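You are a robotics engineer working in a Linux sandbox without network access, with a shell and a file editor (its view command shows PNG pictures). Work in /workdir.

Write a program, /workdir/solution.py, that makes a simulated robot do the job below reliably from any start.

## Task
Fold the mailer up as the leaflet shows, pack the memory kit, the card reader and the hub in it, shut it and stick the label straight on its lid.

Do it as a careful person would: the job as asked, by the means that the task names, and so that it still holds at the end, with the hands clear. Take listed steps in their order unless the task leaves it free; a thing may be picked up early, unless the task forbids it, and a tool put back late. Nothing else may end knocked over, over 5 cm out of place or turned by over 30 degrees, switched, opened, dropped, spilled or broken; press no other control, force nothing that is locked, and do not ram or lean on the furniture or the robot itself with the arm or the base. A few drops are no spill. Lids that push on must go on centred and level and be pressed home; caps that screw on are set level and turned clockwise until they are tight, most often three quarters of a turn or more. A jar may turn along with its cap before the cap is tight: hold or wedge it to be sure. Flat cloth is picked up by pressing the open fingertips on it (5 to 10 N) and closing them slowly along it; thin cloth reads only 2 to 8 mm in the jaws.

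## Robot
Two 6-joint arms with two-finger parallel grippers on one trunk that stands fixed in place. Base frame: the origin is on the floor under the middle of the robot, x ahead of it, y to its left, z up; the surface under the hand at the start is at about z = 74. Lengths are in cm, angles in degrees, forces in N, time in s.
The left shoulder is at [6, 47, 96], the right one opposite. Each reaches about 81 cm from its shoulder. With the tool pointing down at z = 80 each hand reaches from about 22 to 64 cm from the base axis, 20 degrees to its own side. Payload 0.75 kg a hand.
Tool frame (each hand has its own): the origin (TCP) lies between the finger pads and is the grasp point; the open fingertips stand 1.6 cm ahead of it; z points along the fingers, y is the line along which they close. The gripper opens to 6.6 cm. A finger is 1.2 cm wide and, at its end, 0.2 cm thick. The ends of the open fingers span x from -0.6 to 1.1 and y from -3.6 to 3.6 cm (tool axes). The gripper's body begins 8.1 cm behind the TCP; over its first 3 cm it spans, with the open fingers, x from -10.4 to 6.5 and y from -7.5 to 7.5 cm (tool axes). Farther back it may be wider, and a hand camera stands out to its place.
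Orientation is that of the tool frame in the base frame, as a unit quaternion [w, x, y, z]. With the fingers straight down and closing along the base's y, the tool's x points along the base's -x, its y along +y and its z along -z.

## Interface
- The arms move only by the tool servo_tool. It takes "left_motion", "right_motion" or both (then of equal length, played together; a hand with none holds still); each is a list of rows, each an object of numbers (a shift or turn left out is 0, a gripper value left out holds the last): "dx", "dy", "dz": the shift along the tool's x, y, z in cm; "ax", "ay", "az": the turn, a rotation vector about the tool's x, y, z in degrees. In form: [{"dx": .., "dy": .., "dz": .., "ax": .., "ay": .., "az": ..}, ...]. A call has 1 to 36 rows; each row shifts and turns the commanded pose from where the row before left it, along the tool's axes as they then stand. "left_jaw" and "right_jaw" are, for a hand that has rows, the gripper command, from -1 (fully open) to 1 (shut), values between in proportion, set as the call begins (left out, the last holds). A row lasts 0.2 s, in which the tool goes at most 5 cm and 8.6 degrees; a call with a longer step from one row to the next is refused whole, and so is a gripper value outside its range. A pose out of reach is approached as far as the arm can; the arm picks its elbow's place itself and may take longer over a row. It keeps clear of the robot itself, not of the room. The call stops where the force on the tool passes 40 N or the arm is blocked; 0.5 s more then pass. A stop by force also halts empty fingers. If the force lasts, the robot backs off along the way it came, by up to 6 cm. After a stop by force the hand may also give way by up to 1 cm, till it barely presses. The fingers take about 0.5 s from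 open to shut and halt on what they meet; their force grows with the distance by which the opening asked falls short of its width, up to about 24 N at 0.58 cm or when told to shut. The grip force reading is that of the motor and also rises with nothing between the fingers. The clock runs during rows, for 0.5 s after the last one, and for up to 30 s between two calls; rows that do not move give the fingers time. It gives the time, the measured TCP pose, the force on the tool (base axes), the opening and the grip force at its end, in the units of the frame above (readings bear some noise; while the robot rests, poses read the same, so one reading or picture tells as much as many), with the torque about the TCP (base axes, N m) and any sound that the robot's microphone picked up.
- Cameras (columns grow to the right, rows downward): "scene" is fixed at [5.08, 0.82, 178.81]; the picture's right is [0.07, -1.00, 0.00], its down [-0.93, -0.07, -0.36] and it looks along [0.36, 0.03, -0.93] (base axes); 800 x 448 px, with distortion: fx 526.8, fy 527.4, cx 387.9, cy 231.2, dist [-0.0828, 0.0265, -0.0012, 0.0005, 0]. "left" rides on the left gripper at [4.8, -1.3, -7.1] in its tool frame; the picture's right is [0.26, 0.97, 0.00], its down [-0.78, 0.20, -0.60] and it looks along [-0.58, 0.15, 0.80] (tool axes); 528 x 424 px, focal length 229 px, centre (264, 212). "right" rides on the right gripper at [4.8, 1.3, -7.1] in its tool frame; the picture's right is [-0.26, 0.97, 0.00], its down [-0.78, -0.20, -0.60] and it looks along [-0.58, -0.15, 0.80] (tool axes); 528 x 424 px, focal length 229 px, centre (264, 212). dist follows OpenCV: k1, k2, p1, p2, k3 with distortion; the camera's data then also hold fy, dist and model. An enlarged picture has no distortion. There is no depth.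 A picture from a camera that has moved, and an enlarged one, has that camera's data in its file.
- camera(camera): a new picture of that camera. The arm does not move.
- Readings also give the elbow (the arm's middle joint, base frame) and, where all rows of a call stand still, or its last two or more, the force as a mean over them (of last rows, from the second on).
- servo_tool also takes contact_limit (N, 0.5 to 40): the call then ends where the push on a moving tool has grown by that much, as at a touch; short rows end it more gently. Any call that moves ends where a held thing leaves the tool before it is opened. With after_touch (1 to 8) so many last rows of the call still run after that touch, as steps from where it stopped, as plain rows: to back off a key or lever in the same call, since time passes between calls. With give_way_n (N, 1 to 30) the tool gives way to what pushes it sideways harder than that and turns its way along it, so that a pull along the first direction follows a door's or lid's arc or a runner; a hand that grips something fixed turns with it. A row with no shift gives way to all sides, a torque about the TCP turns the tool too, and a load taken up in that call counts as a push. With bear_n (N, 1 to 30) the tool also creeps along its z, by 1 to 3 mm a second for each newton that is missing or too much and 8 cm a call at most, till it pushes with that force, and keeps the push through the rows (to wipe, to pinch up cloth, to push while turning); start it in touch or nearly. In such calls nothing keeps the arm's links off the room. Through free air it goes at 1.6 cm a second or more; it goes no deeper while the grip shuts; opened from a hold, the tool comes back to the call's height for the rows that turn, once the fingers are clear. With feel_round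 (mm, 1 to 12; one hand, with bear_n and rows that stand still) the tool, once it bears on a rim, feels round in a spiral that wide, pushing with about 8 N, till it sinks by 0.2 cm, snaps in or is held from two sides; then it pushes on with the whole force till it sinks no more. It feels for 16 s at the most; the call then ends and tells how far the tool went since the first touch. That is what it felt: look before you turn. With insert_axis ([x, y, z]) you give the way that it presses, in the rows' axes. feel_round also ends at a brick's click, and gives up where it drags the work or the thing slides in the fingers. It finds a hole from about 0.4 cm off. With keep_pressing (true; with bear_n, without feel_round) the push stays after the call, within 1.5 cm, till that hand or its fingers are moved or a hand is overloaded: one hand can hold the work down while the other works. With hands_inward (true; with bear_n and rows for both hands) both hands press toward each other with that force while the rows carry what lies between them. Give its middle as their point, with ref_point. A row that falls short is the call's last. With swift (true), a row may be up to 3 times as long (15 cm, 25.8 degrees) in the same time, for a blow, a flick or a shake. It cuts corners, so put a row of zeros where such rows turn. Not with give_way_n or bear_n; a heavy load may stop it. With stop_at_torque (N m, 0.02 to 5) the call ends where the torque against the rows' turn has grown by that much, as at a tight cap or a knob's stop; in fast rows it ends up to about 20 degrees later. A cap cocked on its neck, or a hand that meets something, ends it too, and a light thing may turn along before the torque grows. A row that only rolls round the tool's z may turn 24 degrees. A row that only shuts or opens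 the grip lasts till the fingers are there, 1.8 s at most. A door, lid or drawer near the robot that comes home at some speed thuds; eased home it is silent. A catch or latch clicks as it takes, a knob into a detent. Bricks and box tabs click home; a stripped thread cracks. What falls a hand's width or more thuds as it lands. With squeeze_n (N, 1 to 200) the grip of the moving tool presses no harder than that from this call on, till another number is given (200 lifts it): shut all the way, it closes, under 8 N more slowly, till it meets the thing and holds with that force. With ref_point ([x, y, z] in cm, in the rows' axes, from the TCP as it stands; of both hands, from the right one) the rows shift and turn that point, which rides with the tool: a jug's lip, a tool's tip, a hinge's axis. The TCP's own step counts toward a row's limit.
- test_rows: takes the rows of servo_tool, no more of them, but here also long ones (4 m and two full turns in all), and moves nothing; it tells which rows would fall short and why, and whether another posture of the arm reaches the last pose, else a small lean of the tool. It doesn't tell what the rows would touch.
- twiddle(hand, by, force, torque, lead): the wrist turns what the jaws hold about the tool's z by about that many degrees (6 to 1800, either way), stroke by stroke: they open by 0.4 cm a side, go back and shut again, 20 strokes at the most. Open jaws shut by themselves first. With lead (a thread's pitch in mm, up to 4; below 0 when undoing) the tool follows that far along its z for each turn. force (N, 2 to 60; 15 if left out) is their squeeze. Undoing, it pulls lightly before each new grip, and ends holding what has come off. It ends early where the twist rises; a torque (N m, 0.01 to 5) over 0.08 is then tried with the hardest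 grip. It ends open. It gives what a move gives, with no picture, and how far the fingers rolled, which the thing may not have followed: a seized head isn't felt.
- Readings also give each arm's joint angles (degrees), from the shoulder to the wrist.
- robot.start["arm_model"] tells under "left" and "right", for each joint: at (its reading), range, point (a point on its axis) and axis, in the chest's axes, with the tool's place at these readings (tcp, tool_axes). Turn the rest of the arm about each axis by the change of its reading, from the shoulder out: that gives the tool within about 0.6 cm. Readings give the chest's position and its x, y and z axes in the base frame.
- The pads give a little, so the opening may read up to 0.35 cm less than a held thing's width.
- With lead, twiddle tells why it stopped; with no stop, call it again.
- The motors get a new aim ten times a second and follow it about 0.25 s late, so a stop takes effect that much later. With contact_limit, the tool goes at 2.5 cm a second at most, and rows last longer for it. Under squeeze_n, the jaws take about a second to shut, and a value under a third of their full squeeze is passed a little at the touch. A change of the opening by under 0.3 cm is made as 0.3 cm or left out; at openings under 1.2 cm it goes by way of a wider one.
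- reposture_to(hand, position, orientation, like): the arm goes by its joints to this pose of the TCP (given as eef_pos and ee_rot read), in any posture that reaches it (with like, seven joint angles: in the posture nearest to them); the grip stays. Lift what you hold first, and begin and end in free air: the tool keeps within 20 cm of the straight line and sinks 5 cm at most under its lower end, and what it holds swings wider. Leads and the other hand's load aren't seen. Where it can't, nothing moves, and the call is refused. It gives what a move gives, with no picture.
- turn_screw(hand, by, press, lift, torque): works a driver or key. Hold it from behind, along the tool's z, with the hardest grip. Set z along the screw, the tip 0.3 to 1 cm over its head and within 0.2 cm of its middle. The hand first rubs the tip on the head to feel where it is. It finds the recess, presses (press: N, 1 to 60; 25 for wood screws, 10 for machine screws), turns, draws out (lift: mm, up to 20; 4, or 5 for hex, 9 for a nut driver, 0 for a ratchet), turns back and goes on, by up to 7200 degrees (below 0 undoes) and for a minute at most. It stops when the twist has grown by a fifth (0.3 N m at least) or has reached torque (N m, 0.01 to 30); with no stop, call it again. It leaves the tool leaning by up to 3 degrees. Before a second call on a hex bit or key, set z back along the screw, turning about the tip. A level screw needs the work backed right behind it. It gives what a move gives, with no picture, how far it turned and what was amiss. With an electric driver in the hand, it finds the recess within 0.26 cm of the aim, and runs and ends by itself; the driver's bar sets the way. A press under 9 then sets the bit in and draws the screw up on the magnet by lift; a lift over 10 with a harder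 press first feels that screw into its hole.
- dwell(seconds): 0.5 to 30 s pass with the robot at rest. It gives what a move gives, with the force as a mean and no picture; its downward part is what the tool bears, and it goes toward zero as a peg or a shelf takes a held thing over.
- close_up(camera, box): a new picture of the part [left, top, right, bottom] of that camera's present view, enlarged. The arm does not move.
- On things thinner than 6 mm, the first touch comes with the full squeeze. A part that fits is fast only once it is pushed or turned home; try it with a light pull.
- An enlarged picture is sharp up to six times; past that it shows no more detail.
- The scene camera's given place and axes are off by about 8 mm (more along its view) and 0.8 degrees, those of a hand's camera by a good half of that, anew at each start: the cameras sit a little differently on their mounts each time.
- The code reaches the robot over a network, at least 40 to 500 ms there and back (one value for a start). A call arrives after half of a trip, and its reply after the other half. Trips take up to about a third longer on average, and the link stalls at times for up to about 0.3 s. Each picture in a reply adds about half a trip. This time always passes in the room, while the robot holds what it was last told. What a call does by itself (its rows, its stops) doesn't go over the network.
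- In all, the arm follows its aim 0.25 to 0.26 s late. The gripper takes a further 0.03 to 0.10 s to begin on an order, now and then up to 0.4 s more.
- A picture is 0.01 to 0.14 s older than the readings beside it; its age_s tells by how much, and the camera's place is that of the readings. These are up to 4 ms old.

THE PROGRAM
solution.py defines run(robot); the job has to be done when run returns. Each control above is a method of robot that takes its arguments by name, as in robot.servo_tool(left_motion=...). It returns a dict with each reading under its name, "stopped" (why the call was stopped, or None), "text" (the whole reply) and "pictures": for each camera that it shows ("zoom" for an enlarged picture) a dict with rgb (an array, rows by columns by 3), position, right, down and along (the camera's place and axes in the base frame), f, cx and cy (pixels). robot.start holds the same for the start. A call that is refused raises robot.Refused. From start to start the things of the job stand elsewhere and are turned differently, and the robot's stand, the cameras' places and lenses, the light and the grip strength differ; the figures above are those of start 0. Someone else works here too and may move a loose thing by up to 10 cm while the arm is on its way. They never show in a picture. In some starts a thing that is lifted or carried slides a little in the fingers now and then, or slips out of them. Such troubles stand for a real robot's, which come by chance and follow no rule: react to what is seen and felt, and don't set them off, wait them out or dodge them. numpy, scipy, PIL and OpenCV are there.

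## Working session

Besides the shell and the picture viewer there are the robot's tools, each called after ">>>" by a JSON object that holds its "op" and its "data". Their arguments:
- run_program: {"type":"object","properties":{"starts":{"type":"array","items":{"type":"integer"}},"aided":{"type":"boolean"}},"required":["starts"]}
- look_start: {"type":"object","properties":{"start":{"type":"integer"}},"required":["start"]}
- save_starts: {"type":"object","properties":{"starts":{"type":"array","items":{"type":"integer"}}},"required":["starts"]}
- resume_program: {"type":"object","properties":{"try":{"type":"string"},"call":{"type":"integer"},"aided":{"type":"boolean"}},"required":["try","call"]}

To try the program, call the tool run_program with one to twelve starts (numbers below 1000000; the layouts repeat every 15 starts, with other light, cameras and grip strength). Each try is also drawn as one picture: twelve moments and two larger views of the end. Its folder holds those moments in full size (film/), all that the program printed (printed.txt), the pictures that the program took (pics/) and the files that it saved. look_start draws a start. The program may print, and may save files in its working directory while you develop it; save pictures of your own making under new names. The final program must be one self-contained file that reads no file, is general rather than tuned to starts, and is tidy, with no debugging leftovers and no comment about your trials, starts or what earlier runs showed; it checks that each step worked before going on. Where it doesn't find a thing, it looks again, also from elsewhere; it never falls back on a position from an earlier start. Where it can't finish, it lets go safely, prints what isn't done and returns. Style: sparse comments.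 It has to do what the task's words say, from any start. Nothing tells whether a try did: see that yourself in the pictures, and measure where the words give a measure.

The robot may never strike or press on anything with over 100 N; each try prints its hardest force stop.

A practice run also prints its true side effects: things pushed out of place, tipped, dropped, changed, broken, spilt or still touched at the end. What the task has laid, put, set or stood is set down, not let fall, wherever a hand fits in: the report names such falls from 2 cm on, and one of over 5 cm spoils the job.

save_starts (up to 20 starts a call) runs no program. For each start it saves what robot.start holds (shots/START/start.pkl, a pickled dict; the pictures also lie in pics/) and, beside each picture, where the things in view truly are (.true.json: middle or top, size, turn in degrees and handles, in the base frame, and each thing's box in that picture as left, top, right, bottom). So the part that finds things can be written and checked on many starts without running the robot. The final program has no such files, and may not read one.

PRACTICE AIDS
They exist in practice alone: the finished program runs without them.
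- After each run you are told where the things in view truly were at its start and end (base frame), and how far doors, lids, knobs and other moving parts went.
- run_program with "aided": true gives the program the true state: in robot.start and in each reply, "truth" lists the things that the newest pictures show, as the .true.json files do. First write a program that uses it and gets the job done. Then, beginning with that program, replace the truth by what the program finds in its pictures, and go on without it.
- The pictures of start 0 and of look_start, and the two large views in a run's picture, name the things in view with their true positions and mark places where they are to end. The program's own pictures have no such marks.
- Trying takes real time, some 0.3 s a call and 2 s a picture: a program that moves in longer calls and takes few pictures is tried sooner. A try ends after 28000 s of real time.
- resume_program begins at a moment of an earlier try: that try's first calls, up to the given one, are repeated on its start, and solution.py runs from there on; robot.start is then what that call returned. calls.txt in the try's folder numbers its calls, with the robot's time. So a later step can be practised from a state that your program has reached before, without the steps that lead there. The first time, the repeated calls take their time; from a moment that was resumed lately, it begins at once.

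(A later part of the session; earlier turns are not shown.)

```bash
cd /workdir/dev; cat ex.py; cat s.sh q.sh; ls /workdir /workdir/*/ | head -60
```

```text
import glob,sys,traceback
ORACLE=False; RESUME=None; UNTIL=None; WATCH=(); MORE=None; EVERY=6; ZOOM=None; PEEK=()
_lf=open('log.txt','w'); _df=open('data.pkl','wb')
def log(*a): print(*a,file=_lf); _lf.flush()
def dump(*a): pickle.dump(a,_df); _df.flush()
SHORT={'front wall':'front','back wall':'back','lid':'lid','tuck flap':'flap'}
for _s,_n in(('left','L'),('right','R')):
    SHORT.update({_s+' outer wall':'outer'+_n,_s+' wall top':'top'+_n,_s+' inner wall':'inner'+_n,_s+' front ear':'earF'+_n,_s+' back ear':'earB'+_n,_s+' lid wing':'wing'+_n})
def caller(skip=('play','mv','_mv','path','press','grip','land','f','hand_view','scene_view','fit','take_views','unhold')):
    f=sys._getframe(1)
    while f.f_code.co_name in skip or f.f_code.co_name[0]=='<': f=f.f_back
    return f.f_code.co_name
class Proxy:
    def __init__(s,robot): s.robot=robot; s.start=robot.start; s.n=0; s.truth=[]; s.Refused=robot.Refused; s.ang=dict.fromkeys(HINGES,0.); s.seen=set(); s.things={}
    def __getattr__(s,name):
        def f(**k):
            r=getattr(s.robot,name)(**k); s.n+=1
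            if r.get('pictures'):
                s.truth=r.get('truth') or []; new={SHORT[t['name'][7:]]:t['now'] for t in s.truth if 'now' in t and t['name'][7:] in SHORT}; s.ang.update(new); s.seen|=set(new)
                s.things.update({t['name']:t for t in s.truth if 'now' not in t}); s.seen|={t['name'] for t in s.truth}
            if name=='servo_tool' or 'heard' in r['text']:
                extra=[re.sub(r'\(the readings are from.*','',l) for l in r['text'].split('\n') if not re.match(r'(time|left_|right_|chest|left joints|right joints|truth|stops so far)',l)]
                if extra: log('  !!',s.n,caller(),' '.join(extra)[:170])
            return r
        return f
def fmt(d): return ' '.join('%s=%.*f'%(k,1 if k in('x','y','z','yaw') else 0,v) for k,v in d.items())
def brief(t): return t and (*t['centre'],t['yaw'],t['tilt'])
_fit=Shape.fit
def _slab_fit(s,views,st,*a):
    out=_fit(s,views,st,*a); name={id(v):k for k,v in{**ITEMS,'label':LABEL,'order tray':TRAY}.items()}[id(s)]
    log('   fit',caller(('_slab_fit',)),name,fmt(out[0]),'%d %.2f'%(out[1]['hits'],out[1]['share']),'true',brief(JOB.robot.things.get(name)))
    dump('slab',name,caller(('_slab_fit',)),[v.n for v in views],st,JOB.robot.things.get(name)); return out
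Slab.fit=_slab_fit
class Dev(Job):
    last={}
    def keep(s,v):
        v.n=s.robot.n; dump('view',v.n,caller(('keep','hand_view','scene_view')),{**v.pic,'rgb':cv2.imencode('.png',v.pic['rgb'])[1]},v.pos0,v.R0,v.pivot,v.fix.copy(),v.sd,getattr(v,'q',None)); return v
    def hand_view(s,h,*a,**k): v=Job.hand_view(s,h,*a,**k); v.hand=h; v.pic['cam']=h; return s.keep(v)
    def scene_view(s,*a,**k): return s.keep(Job.scene_view(s,*a,**k))
    def observe(s,*kinds,**expected): s.robot.seen=set(); s.why=caller(('observe',)); Job.observe(s,*kinds,**expected)
    def estimate(s,views,expected):
        P=s.robot; st=Job.estimate(s,views,expected); m=P.things.get('mailer')
        if not m: log(' ',s.why,fmt({k:v for k,v in st.items() if k in expected or k not in HINGES})); dump('obs',s.why,[v.n for v in views],dict(s.st),expected,None,None); return st
        for n in expected:
            c=s.c+s.G@on_panel(st,n,*np.mean(PANELS[n][3],0))
            if n not in P.seen and n[:3]!='top': Job.scene_view(s,c,9)
            for h in HANDS:
                if n not in P.seen and n[:3]!='top' and h not in s.held:
                    v=[v for v in views if getattr(v,'hand',0)==h][-1]; x,y=v.project(c)
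                    if 0<x<528 and 0<y<424: x=int(np.clip(x,45,483)); y=int(np.clip(y,36,388)); P.close_up(camera=h,box=[x-45,y-36,x+45,y+36])
        if 'mailer' not in P.seen: Job.scene_view(s,s.c,14)
        m=P.things['mailer']; true={**P.ang,'x':m['centre'][0],'y':m['centre'][1],'yaw':m['yaw']}
        dump('obs',s.why,[v.n for v in views],dict(s.st),expected,true,set(P.seen))
        log(' ',s.why,'t%d'%s.r['time'],brief(m),'d(%.1f %.1f %.1f)'%tuple(st[k]-true[k] for k in('x','y','yaw')),
            *[('%s=%.0f%s'%(k,true[k],'(%.0f)'%st[k] if abs(st[k]-true[k])>3 else '') if k in P.seen else '%s=(%.0f)'%(k,st[k])) for k in HINGES if k in expected or abs(true[k]-s.last.get(k,0))>3 or k in P.seen and abs(st[k]-true[k])>8 or abs(st[k]-s.st[k])>10])
        s.last=true
        if ORACLE:
            st.update({k:true[k] for k in HINGES if k in P.seen})
            if max(abs(st['x']-true['x']),abs(st['y']-true['y']),abs(st['yaw']-true['yaw'])/4)>.6: st.update({k:true[k] for k in('x','y','yaw')})
        return st
    def calibrate(s):
        ok=Job.calibrate(s); log('calibrate',ok,fmt({k:s.st[k] for k in('x','y','yaw')}),brief(s.robot.things.get('mailer')),s.scene_fix); dump('cal',{h:a.fix for h,a in s.arm.items()}); return ok
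    def bear_down(s,*a):
        r=Job.bear_down(s,*a); log('   bear %.0f'%r,s.at(a[0],True)[0].round(1),s.lag(a[0]).round(1),np.round(s.r[a[0]+'_force']))
        if 'bear' in WATCH: s.peek('bear')
        return r
    def seat(s,h,*a,**k): log('   seat',h,'other width %.2f'%s.arm[BY[h][1]].width,'lag',s.lag(BY[h][1])); return Job.seat(s,h,*a,**k)
    def grip(s,**j):
        r=Job.grip(s,**j)
        for h,w in j.items():
            if w==0: log('   grip',caller(('grip','pinch')),'%.2f'%s.arm[h].width,s.lag(h).round(1))
        return r
    def feel(s,h,p,R):
        z=s.arm[h].fix[14]; Job.feel(s,h,p,R); log('   feel %s %.2f'%(h,z-s.arm[h].fix[14]))
    def route(s,goal): r=Job.route(s,goal); log('   move',fmt(r[0]),'>',fmt(goal)); return r
    def position(s,step):
        i=STEPS.index(step)
        if UNTIL is not None and i>=UNTIL: raise Stuck('until')
        s.count=getattr(s,'count',0)+1
        if MORE and s.count>s.first+(MORE(s) if callable(MORE) else MORE): raise Stuck('more')
        s.save('%d'%s.count); log('== %d [%d] %s call %d t%d'%(s.count,i,step.name,s.robot.n,s.r['time']))
        return Job.position(s,step)
    def save(s,tag):
        d={k:v for k,v in s.__dict__.items() if k not in('robot','arm','r','ways','costs')}; d['tried']=s.tried[:-1]
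        arms={h:{k:(v.__dict__ if isinstance(v,Chain) else v) for k,v in a.__dict__.items()} for h,a in s.arm.items()}
        dump('state',tag,d,arms,{k:getattr(s.robot,k) for k in('n','ang','things')},{k:v for k,v in s.r.items() if k!='pictures'},0)
    def peek(s,tag,size=30):
        s.robot.seen=set(); P=s.robot; c,size=ZOOM(s,tag) if ZOOM else ([0,2,4],size)
        for h in PEEK or ('scene',): Job.scene_view(s,s.c+s.G@c,size) if h=='scene' else Job.hand_view(s,h)
        log('    .',tag,brief(P.things.get('mailer')),*['%s=%.0f'%(k,P.ang[k]) for k in HINGES if abs(P.ang[k]-s.last.get(k,0))>2],'|',*[h[0]+str(s.at(h,True)[0].round(1))+str(s.lag(h).round(1))+str((s.G.T@s.r[h+'_force']).round().astype(int)) for h in HANDS]); s.last=dict(P.ang)
    def path(s,A,jaw=None,**fn):
        who=caller(('path',))
        if who not in WATCH: return Job.path(s,A,jaw,**fn)
        for part in np.array_split(A,max(1,len(A)//EVERY)):
            stop=Job.path(s,part,jaw,**fn); s.peek('%s %.0f'%(who,part[-1]))
            if stop: return stop
def records(path):
    f=open(path,'rb')
    while True:
        try: yield pickle.load(f)
        except EOFError: return
def begin(robot):
    global JOB
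    robot=Proxy(robot)
    if not RESUME: JOB=Dev(robot); return JOB
    S=robot.start; far=lambda x:abs(x[5]['time']-S['time'])/20+sum(np.abs(np.subtract(x[5][h+'_joint angles'],S[h+'_joint angles'])).sum() for h in HANDS)
    x=min(({0:n,**dict(enumerate(x[1:],1))} for n in RESUME for x in records(glob.glob('/workdir/runs/%s*/data.pkl'%n)[0]) if x[0]=='state'),key=far); log('resume',x[0],x[1],'%.1f'%far(x))
    _,_,d,arms,p,r,i=x.values()
    JOB=j=Dev.__new__(Dev); j.__dict__=d; robot.__dict__.update(p); j.robot=robot; j.r=r; j.arm={}; j.count=j.first=d.get('count',1)-1
    for h,a in arms.items():
        j.arm[h]=A=Arm.__new__(Arm); A.__dict__=a
        for k in('model','chain'): c=Chain.__new__(Chain); c.__dict__=a[k]; a[k]=c
    return j
def run(robot):
    j=begin(robot)
    try:
        if RESUME: j.plan(); j.carry_on()
        else: j.work()
        log('DONE t%d'%j.r['time'])
    except Stuck as e: log('STUCK',e)
    except Exception: log('ERROR',traceback.format_exc())
def _mv(s,*a,**k):
    r=Job.mv(s,*a,**k); who=caller(('mv','_mv','press','grip','land'))
    if 'mv:'+who in WATCH: s.peek(who)
    return r
Dev.mv=_mv
# s.sh run: step sequences and endings
for d in $(ls -d /workdir/runs/$1*); do echo "$(basename $d | cut -c10-): $(grep -E '^==' $d/log.txt | sed -E 's/== [0-9]+ \[([0-9]+)\].*/\1/' | tr '\n' ' ') $(grep -E 'DONE|STUCK|ERROR' $d/log.txt | cut -c1-80)"; done
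# q.sh run regex [width]: compact log
for d in $(ls -d /workdir/runs/$1*); do echo "## $(basename $d)"; grep -E "${2:-.}" $d/log.txt | sed -E 's/, 74\.[12]//; s/, 0\) /) /; s/; the commanded pose.*//; s/ stopped in row [0-9]+//; s/\.0\)/)/' | cut -c1-${3:-170}; done
/workdir:
dev
old
pics
runs
shots
solution.py
start0

/workdir/dev/:
bak
base.py
c1.py
c2.py
c3.py
c4.py
c5.py
cfg.py
data.py
dbg.py
dry.py
e1.py
e10.py
e11.py
e12.py
e13.py
e14.py
e15.py
e16.py
e17.py
e18.py
e19.py
e2.py
e20.py
e21.py
e22.py
e23.py
e3.py
e4.py
e5.py
e6.py
e7.py
e8.py
e9.py
ex.py
ex_066.py
fold.py
job.py
job_042.py
job_066.py
kin.py
l.sh
last.sh
lay.py
lay2.py
lf.sh
load.py
ls.sh
match.py
```

```bash
cd /workdir/dev; cat kin.py vis.py
```

```text
class Chain:
    """Forward and inverse kinematics of one arm, joint angles in degrees."""
    def __init__(s, model, chest):
        keep=[0,1,3,4,5,6]
        s.at=np.array(model['at'])[keep]; s.range=np.array(model['range'])[keep]
        s.point=np.array(model['point'])[keep]+chest
        s.axis=np.array(model['axis'])[keep]; s.axis/=np.linalg.norm(s.axis,axis=1)[:,None]
        s.tcp=np.array(model['tcp'])+chest
        u,_,vt=np.linalg.svd(np.array(model['tool_axes']).T); s.R=u@vt
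    def frames(s,q):
        R=np.eye(3); t=np.zeros(3); pts=[]; axs=[]
        for a,p,d in zip(s.axis,s.point,np.radians(q-s.at)):
            pts.append(R@p+t); axs.append(R@a)
            S=cv2.Rodrigues(a*d)[0]; t=t+R@(p-S@p); R=R@S
        return R@s.tcp+t,R@s.R,np.array(pts),np.array(axs)
    def fk(s,q): return s.frames(q)[:2]
    def spare(s,tcp,along):
        """How far, in cm, tool points with the directions of their fingers are from full reach and from a straight wrist."""
        _,_,P,_=s.frames(np.array([0,s.range[1,1]-2,90,0,0,0])); shoulder,elbow,wrist=P[[1,2,4]]
        upper,fore=np.linalg.norm(elbow-shoulder),np.linalg.norm(wrist-elbow)
        W=tcp-along*np.linalg.norm(s.tcp-s.point[4])-shoulder; rise=W[...,2]-(elbow-shoulder)[2]
        bent=np.hypot(*(elbow-shoulder)[:2])+np.sqrt(np.maximum(fore**2-rise**2,0))
        far=np.where(rise<fore*(elbow-shoulder)[2]/upper,bent,99)
        out,d=np.hypot(W[...,0],W[...,1]),np.linalg.norm(W,axis=-1)
        slope=np.arctan2(W[...,2],out)-np.arccos(np.clip((fore**2+d**2-upper**2)/(2*fore*d),-1,1))
        bend=np.degrees(np.arccos(np.cos(slope)*(W*along)[...,:2].sum(-1)/out+np.sin(slope)*along[...,2]))
        return np.minimum(np.minimum(far,np.sqrt(np.maximum((upper+fore-1.5)**2-W[...,2]**2,0)))-out,(bend-6)/4)
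    def ik(s,pose,q):
        q=np.array(q,float)
        for _ in range(30):
            p,R,pts,axs=s.frames(q)
            e=np.r_[pose[0]-p,rv(pose[1]@R.T)]
            if np.abs(e).max()<1e-3: break
            J=np.vstack([np.cross(axs,p-pts).T*np.pi/180,axs.T])
            d=np.linalg.solve(J.T@J+1e-5*np.eye(6),J.T@e)
            q=np.clip(q+d*min(1,20/np.abs(d).max()),s.range[:,0]+2,s.range[:,1]-2)
        return q
TABLE=74.
def ramp(x,a,b): return np.clip((x-a)/(b-a),0,1)
class View:
    """A white-balanced picture with its camera; fix is a turn and a shift that correct the camera's place."""
    def __init__(s,pic,gain=1,sd=(.8,.8)):
        s.pic=pic; s.pos0=s.pivot=np.array(pic['position'],float); s.fix=np.zeros(6); s.sd=np.repeat(sd,3); s.cache={}
        u,_,vt=np.linalg.svd(np.array([pic['right'],pic['down'],pic['along']],float).T); s.R0=u@vt
        raw=cv2.GaussianBlur(pic['rgb'].astype(np.float32),(0,0),.8); im=(raw+8)*np.float32(gain)
        clipped=ramp(raw[...,0],244,251)*ramp(im[...,1]-im[...,2],14,26); im[...,0]=np.maximum(im[...,0],1.1*im[...,1]*clipped)
        s.red=np.log(im[...,0]/im[...,1]); s.blue=np.log(im[...,2]/im[...,1]); s.im=im-8; s.shape=im.shape[:2]; s.hidden=np.zeros(s.shape,np.uint8)
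        s.lit=ramp(s.im.max(2),28,42); s.mat=ramp(s.red,-.03,-.08)*ramp(s.red,-.6,-.45)*ramp(s.blue,.12,.05)*s.lit
        greens=s.im[...,1][(s.red<-.09)&(s.im[...,1]>90)]; s.level=np.percentile(greens,75) if len(greens)>3000 else 160
    def maps(s,colours):
        if colours not in s.cache: s.cache[colours]=[m.astype(np.float32) for m in colours(s)]
        return s.cache[colours]
    def place(s,fix=None):
        fix=s.fix if fix is None else fix; S=cv2.Rodrigues(np.radians(fix[:3]))[0]
        return s.pivot+S@(s.pos0-s.pivot)+fix[3:],S@s.R0
    def local(s,P,fix=None):
        p,R=s.place(fix); return (P-p)@R
    def pixel(s,Q):
        c=s.pic; z=np.maximum(Q[...,2],.5); x,y=Q[...,0]/z,Q[...,1]/z
        if 'dist' in c:
            k1,k2,p1,p2,k3=c['dist']; r=np.minimum(x*x+y*y,1.5); k=1+r*(k1+r*(k2+r*k3))
            x,y=x*k+2*p1*x*y+p2*(r+2*x*x),y*k+p1*(r+2*y*y)+2*p2*x*y
        return np.stack([c['cx']-.5+c['f']*x,c['cy']-.5+c.get('fy',c['f'])*y],-1)
    def project(s,P,fix=None): return s.pixel(s.local(P,fix))
    def sample(s,im,px):
        px=np.asarray(px,np.float32); q=px.reshape(len(px),-1,2)
        return cv2.remap(im,q[...,0],q[...,1],cv2.INTER_LINEAR).reshape(px.shape[:-1]+im.shape[2:])
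    def fill(s,mask,P,value=1):
        Q=s.local(P); near=Q[:,2]<1
        if near.all(): return
        if near.any():
            a,b=Q[near][:,None],Q[~near][None]
            Q=np.vstack([Q[~near],(a+(b-a)*((1-a[...,2])/(b[...,2]-a[...,2]))[...,None]).reshape(-1,3)])
        cv2.fillConvexPoly(mask,cv2.convexHull(np.int32(np.round(s.pixel(Q)*8))),value,shift=3)
def white_balance(pic):
    """The gains that give the mat its usual green in this camera."""
    v=View(pic); Q=v.local(np.array([(x,y,TABLE) for x in range(22,60) for y in range(-45,56)])); px=v.pixel(Q[Q[:,2]>5])
    green,red,blue=(v.sample(im,px) for im in(v.im[...,1],v.red,v.blue)); lit=(green>80)&(green<248)
    mat=lit&(np.abs(red-np.percentile(red[lit],20))<.04)
    return np.exp([-.145-np.median(red[mat]),0,-.08-np.median(blue[mat])])
def card_colours(v):
    """How much each pixel looks like the thing, how much like its background, and a signal that falls across its edge."""
    card=ramp(v.red,-.02,.03)*ramp(v.red,.55,.45)*ramp(v.blue,-.04,-.09)*ramp(v.blue,-.75,-.6)*v.lit
    return card,v.mat,v.im[...,0]-v.im[...,1]
def hues(v):
    """The colours that tell the three items apart, and those that they share: orange print and glare."""
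    bright=v.im[...,1]/v.level; tint=v.blue+.7*v.red
    red=ramp(v.red,.08,.15)*ramp(tint,0,.07); blue=ramp(v.blue,.08,.15)*ramp(tint,0,.05)*(1-red)
    cyan=ramp(v.red,-.13,-.2)*ramp(v.blue,-.02,.03)*(1-blue)*ramp(bright,.6,.8)
    gold=ramp(v.blue-.5*np.minimum(bright-1,0),-.3,-.38)*ramp(bright,.45,.55)
    return red*v.lit,blue*v.lit,np.maximum(gold*ramp(v.blue+4.5*v.red,.05,-.05),cyan),np.maximum(gold,ramp(bright,1.1,1.2)*ramp(v.blue,-.18,-.12))
def item_colours(v):
    vivid=np.max(v.maps(hues),0); brown=ramp(v.red,.15,.25)*ramp(v.blue,-.1,-.2)
    return vivid,(1-vivid)*np.maximum(ramp(v.im[...,1],45,60),brown),vivid*100
def label_colours(v):
    white=ramp(v.im.min(2)/v.level,.95,1.08)*ramp(np.hypot(v.red,v.blue),.13,.08)
    return white,(1-white)*ramp(v.im[...,1],45,60),v.im.min(2)
def tray_colours(v): return 1-v.mat,v.mat,v.im[...,0]-v.im[...,1]
class Shape:
    """Flat parts of one thickness, to be matched with their outline in pictures."""
    def __init__(s,parts,thick,colours):
        s.parts=[np.array(p,float) for p in parts]; s.thick=thick; s.colours=colours; edges=[]
        for i,A in enumerate(s.parts):
            for a,b in zip(A,np.roll(A,-1,0)):
                L=np.linalg.norm(b-a); k=max(1,int(L/.45)); t=(b-a)/L; o=np.array([t[1],-t[0]]); o*=np.sign(o@(a-A.mean(0)))
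                edges+=[(i,*(a+(b-a)*(j+.5)/k),*t,*o) for j in range(k)]
        s.edges=np.array(edges)
    def frames(s,st): return (Rz(st['yaw'])@Rv([st.get('roll',0),st.get('pitch',0),0]))[None],np.array([[st['x'],st['y'],st['z']]])
    def mask(s,view,st):
        mask=np.zeros(view.shape,np.uint8)
        for A,R,t in zip(s.parts,*s.frames(st)): view.fill(mask,np.array([(u,v,w) for u,v in A for w in(0,s.thick)])@R.T+t)
        return mask
    def outline(s,view,st):
        R,t=s.frames(st); E=s.edges; i=E[:,0].astype(int); z=np.zeros((len(i),1))
        def world(p): return np.einsum('nij,nj->ni',R[i],p)+t[i]
        p=np.hstack([E[:,1:3],z+s.thick/2]); Q=view.local(world(p)); px=view.pixel(Q)
        d=view.project(world(p+.1*np.hstack([E[:,3:5],z])))-px
        n=np.c_[d[:,1],-d[:,0]]/(np.linalg.norm(d,axis=1)[:,None]+1e-9)
        n*=np.sign(((view.project(world(p+.1*np.hstack([E[:,5:7],z])))-px)*n).sum(1)+1e-9)[:,None]
        p[:,2]+=s.thick/2*np.sign(((view.project(world(p+[0,0,.1]))-px)*n).sum(1)); px=view.project(world(p))
        mask=s.mask(view,st).astype(np.float32); h,w=mask.shape
        ok=(Q[:,2]>2)&(px>3).all(1)&(px<[w-4,h-4]).all(1)&(view.sample(mask,px[:,None]+n[:,None]*np.array([2,3.5])[:,None]).max(1)<.3)
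        return i[ok],p[ok],px[ok],n[ok],Q[ok,2]/view.pic['f']
    def find_edges(s,view,px,n,reach):
        k=np.arange(-reach-4,reach+5.); line=px[:,None]+n[:,None]*k[:,None]; j=np.arange(4,len(k)-4); r=np.arange(len(px))
        inside,outside,signal=(view.sample(im,line) for im in view.maps(s.colours))
        score=np.minimum((inside[:,j-2]+inside[:,j-3])/2,(outside[:,j+2]+outside[:,j+3])/2)
        best=((score>.6)*((signal[:,j-1]-signal[:,j+1])+30)/(1+(k[j]/reach)**2*2)).argmax(1)
        w=best[:,None]+4+np.arange(-2,3); g=np.maximum(signal[r[:,None],w-1]-signal[r[:,None],w+1],0)**2+1e-6
        return (g*k[w]).sum(1)/g.sum(1),score[r,best]>.6
    def fit(s,views,st,sd,reaches=(16,10,6,4,3)):
        """Fits the entries of st named in sd, and the views' fixes, to the outline."""
        keys=list(sd); st={**dict.fromkeys(keys,0.),**st}; m=len(keys)
        x0=np.r_[[st[k] for k in keys],np.concatenate([v.fix for v in views])]; x=x0.copy()
        prior=np.r_[[sd[k] for k in keys],np.concatenate([v.sd for v in views])]
        def state(x): return {**st,**dict(zip(keys,map(float,x)))}
        def residual(x):
            R,t=s.frames(state(x))
            return np.concatenate([((v.project(np.einsum('nij,nj->ni',R[i],p)+t[i],x[m+6*k:m+6*k+6])-px)*n).sum(1)/noise for k,(v,(i,p,px,n,noise)) in enumerate(zip(views,found))])
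        for reach in reaches:
            found=[]; total=0
            for v in views:
                i,p,px,n,size=s.outline(v,state(x)); total+=len(i)
                d,ok=s.find_edges(v,px,n,reach) if len(i) else (np.zeros(0),np.zeros(0,bool))
                found.append((i[ok],p[ok],(px+n*d[:,None])[ok],n[ok],np.hypot(.5,.04/size[ok])))
            r=residual(x); J=np.array([(residual(x+e)-r)/.01 for e in np.eye(len(x))*.01]).T; dx=np.zeros(len(x))
            for _ in range(6):
                w=1/(1+((r+J@dx)/(reach/2.5))**2)/(reach/3)**2/4
                H=J.T@(J*w[:,None])+np.diag(prior**-2.); dx=-np.linalg.solve(H,J.T@(w*r)+(x-x0)/prior**2)
            x+=dx
            for k,v in enumerate(views): v.fix=x[m+6*k:m+6*k+6].copy()
        r=residual(x); hits=int((np.abs(r)<2).sum())
        return state(x),dict(hits=hits,share=hits/max(total,1),rms=np.sqrt(np.mean(np.minimum(r*r,9))) if len(r) else 9,sd=dict(zip(keys,np.sqrt(np.diag(np.linalg.inv(H))))),found=found)
    def search(s,views,st,span,turn,step=1.):
        """The best place on a grid about st: the thing's colour inside the outline, the background's outside."""
        c=np.array([st['x'],st['y'],TABLE]); R,t=s.frames(st); probes=[]
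        for v in views:
            i,p,px,n,_=s.outline(v,st); k=slice(None,None,max(1,len(i)//90)); inside,outside,_=v.maps(s.colours)
            if not len(i): continue
            P=(np.einsum('nij,nj->ni',R[i],p)+t[i])[k]; d=n[k]@v.place()[1][:,:2].T*.7*step
            probes.append((v,inside-outside,np.vstack([P-d,P+d])-c,np.repeat([1.,-1],len(P))))
        if not probes: return st
        g=np.arange(-span,span+.01,step); shifts=np.array([(x,y,0) for x in g for y in g]); best=(-1e9,0,0)
        for a in np.arange(-turn,turn+.01,3*step):
            score=sum(v.sample(im,v.project((P@Rz(a).T+c)[None]+shifts[:,None]))@sign for v,im,P,sign in probes)
            best=max(best,(score.max(),a,score.argmax()))
        return {**st,'x':st['x']+shifts[best[2],0],'y':st['y']+shifts[best[2],1],'yaw':st['yaw']+best[1]}
class Slab(Shape):
    def __init__(s,size,colours,hue=None):
        s.half=np.array(size[:2])/2; s.hue=hue; super().__init__([s.half*[(-1,-1),(1,-1),(1,1),(-1,1)]],size[2],colours)
    def evidence(s,v):
        """For each pixel: how like this very slab it is, how like the mat, and whether it can be judged at all."""
        inside,outside,_=v.maps(s.colours)
        own=inside if s.hue is None else .3*inside+1.7*v.maps(hues)[s.hue]-sum(v.maps(hues)[:3])
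        return np.dstack([own,v.mat,inside+outside]).astype(np.float32)
    def locate(s,views,z,xs,ys,on_mat=False,cell=.4):
        """Where in the given ranges of x and y the slab lies flat with its foot at z, and how well it shows."""
        x,y=np.meshgrid(np.arange(xs[0]-16,xs[1]+16,cell),np.arange(ys[0]-16,ys[1]+16,cell),indexing='ij'); total=0; best=(-9,0,0)
        for v in views:
            Q=v.local(np.stack([x,y,x*0+z+s.thick*.8],-1)); total=total+v.sample(s.evidence(v),np.where(Q[...,2:]>2,v.pixel(Q),-9))
        own,mat=(total[...,k]/np.maximum(total[...,2],1) for k in(0,1))
        mat=cv2.morphologyEx(np.uint8(mat>.7),cv2.MORPH_OPEN,np.ones((9,9)))
        if mat.any(): cv2.fillConvexPoly(mat,cv2.convexHull(cv2.findNonZero(mat)),1)
        grid=np.stack(np.meshgrid(*[np.arange(-10,10.01,cell)]*2,indexing='ij'),-1); allowed=(x>xs[0])&(x<xs[1])&(y>ys[0])&(y<ys[1])&(mat>=on_mat)
        for yaw in range(-180,0,4):
            d=(np.abs(grid@Rz(yaw)[:2,:2])-s.half).max(2); kernels=[np.float32(k/k.sum()) for k in((d<0)&(d>-1.2),(d>.2)&(d<1.6))]
            score=np.where(allowed,cv2.filter2D(own,-1,kernels[0])-cv2.filter2D(np.maximum(own,0),-1,kernels[1]),-9)
            best=max(best,(score.max(),yaw,score.argmax()))
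        return dict(x=x.flat[best[2]],y=y.flat[best[2]],z=z,yaw=best[1]),best[0]
class Mailer(Shape):
    def __init__(s):
        super().__init__([p[3] for p in PANELS.values()],.3,card_colours); u,v=np.abs(s.edges[:,1]),s.edges[:,2]
        s.corners=[np.array([(u,v,w) for u,v in A for w in(0,.3)]) for A in s.parts]
        s.edges=s.edges[~((u>22.6)&(np.abs(np.abs(v)-2.8)<1.2)|(v<-11.7)&(u<1.3))]
    def frames(s,st):
        G=Rz(st['yaw']); c=np.array([st['x'],st['y'],TABLE]); T=panel_frames(st)
        return np.array([G@T[n][0] for n in PANELS]),np.array([G@T[n][1]+c for n in PANELS])
class Sketch:
    """A coarse copy of a view, to score how well a folded mailer explains its colours and shades."""
    def __init__(s,view,k=4):
        def small(im): return cv2.resize(im.astype(np.float32),None,fx=1/k,fy=1/k,interpolation=cv2.INTER_AREA)
        card,mat,_=view.maps(card_colours); green=np.maximum(view.im[...,1],20); s.view=view; s.k=k
        s.card=small(card); s.ground=small(np.maximum(mat,(1-card)*(1-view.hidden)*ramp(green/view.level,.6,.8))); s.shade=small(card*np.log(green/view.level))/(s.card+1e-3)
        y,x=(np.indices(s.card.shape,np.float32)+.5)*k; s.x=(x-view.pic['cx'])/view.pic['f']; s.y=(y-view.pic['cy'])/view.pic['f']
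        s.layers={}; s.eye=view.place()
    def layer(s,i,R,t):
        key=i,R.tobytes(),t.tobytes()
        if key not in s.layers:
            R,t=s.eye[1].T@R,(t-s.eye[0])@s.eye[1]; Q=MAILER.corners[i]@R.T+t; px=(s.view.pixel(Q)+.5)/s.k-.5
            mask=np.zeros(s.card.shape,np.uint8); cv2.fillConvexPoly(mask,cv2.convexHull(np.int32(px*16)),1,shift=4)
            at=np.flatnonzero(mask); n=R[:,2]/(R[:,2]@t+.15+1e-6)
            s.layers[key]=at,np.clip(n[0]*s.x.flat[at]+n[1]*s.y.flat[at]+n[2],1/Q[:,2].max(),1/max(Q[:,2].min(),1))
        return s.layers[key]
    def misfit(s,frames):
        """The pixels on the wrong side of the outline, the spread of shades within each panel, and steep panels that look too bright."""
        near=np.zeros(s.card.size,np.float32); part=np.zeros(s.card.size,np.intp)
        for i,(R,t) in enumerate(zip(*frames)):
            at,z=s.layer(i,R,t); front=z>near[at]; at=at[front]; near[at]=z[front]; part[at]=i+1
        at=np.flatnonzero(part); part=part[at]; card,shade=s.card.flat[at],s.shade.flat[at]
        mean=np.bincount(part,card*shade)/(np.bincount(part,card)+1e-3)
        R,t=frames; up=R[:,2,2]*np.sign(((s.eye[0]-t)*R[:,:,2]).sum(1)); glare=shade-np.interp(up,[.1,.4,.7],[-.32,-.15,.4])[part-1]
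        return s.card.sum()-card.sum()+s.ground.flat[at].sum()+card@np.minimum(np.abs(shade-mean[part])*1.5+np.maximum(glare,0)*4,.9)
MAILER=Mailer(); LABEL=Slab((6,8,0),label_colours); TRAY=Slab((17,24,.8),tray_colours)
ITEMS={'memory kit':Slab((14,4.6,1.6),item_colours,0),'card reader':Slab((11,5,1.6),item_colours,1),'hub':Slab((12,4,1.6),item_colours,2)}
FINGER=np.array([[1.59,1.56,-2],[.81,.04,1.68],[-.17,0,1.6],[-1.42,.33,-2]])
def finger_outline(width):
    out=[]
    for side in(1,-1):
        for a,b,n,t0,t1 in zip(FINGER,FINGER[1:],(16,5,16),(0,.15,0),(1,.9,1)):
            out+=[[*((a+(b-a)*t+[0,width/2,0])*[1,side,1]),*((b-a)*[1,side,1]),side] for t in t0+(t1-t0)*(np.arange(n)+.5)/n]
    return np.array(out)
MOUNT_SD=np.repeat([.4,.5],3)
def fit_mount(view,grey,eye,width):
    """How the hand camera sits on the gripper, from the open fingers' dark outline; returns the fix and its residual function."""
    S=finger_outline(width); x=np.zeros(6); r=np.arange(len(S)); grey=np.float32(grey/np.percentile(grey,70))
    proj=lambda x,P:view.pixel((P-eye[0]-x[3:])@Rv(x[:3])@eye[1])
    for reach in(44,36,30,20,12,8,5,3):
        px=proj(x,S[:,:3]); t=proj(x,S[:,:3]+.01*S[:,3:6])-px; n=np.c_[-t[:,1],t[:,0]]*S[:,6:]; n/=np.linalg.norm(n,axis=1)[:,None]
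        k=np.arange(-reach-4,reach+5.); g=view.sample(grey,px[:,None]+n[:,None]*k[:,None]); j=np.arange(4,len(k)-4)
        step=(g[:,j+2]-g[:,j-2])*(g[:,j-3]<.58)*(g[:,j+3]>.62); best=(step/(1+(k[j]/reach)**2)).argmax(1)
        w=best[:,None]+4+np.arange(-2,3); e=np.maximum(g[r[:,None],w+1]-g[r[:,None],w-1],0)**2+1e-9
        ok=step[r,best]>.18; px=px+n*((e*k[w]).sum(1)/e.sum(1))[:,None]
        res=lambda x,ok=ok,px=px,n=n:((proj(x,S[ok,:3])-px[ok])*n[ok]).sum(1)/.7
        x=least_squares(lambda x:np.r_[res(x),x/MOUNT_SD],x,loss='soft_l1',f_scale=reach/3,max_nfev=8).x
    return x,res
```

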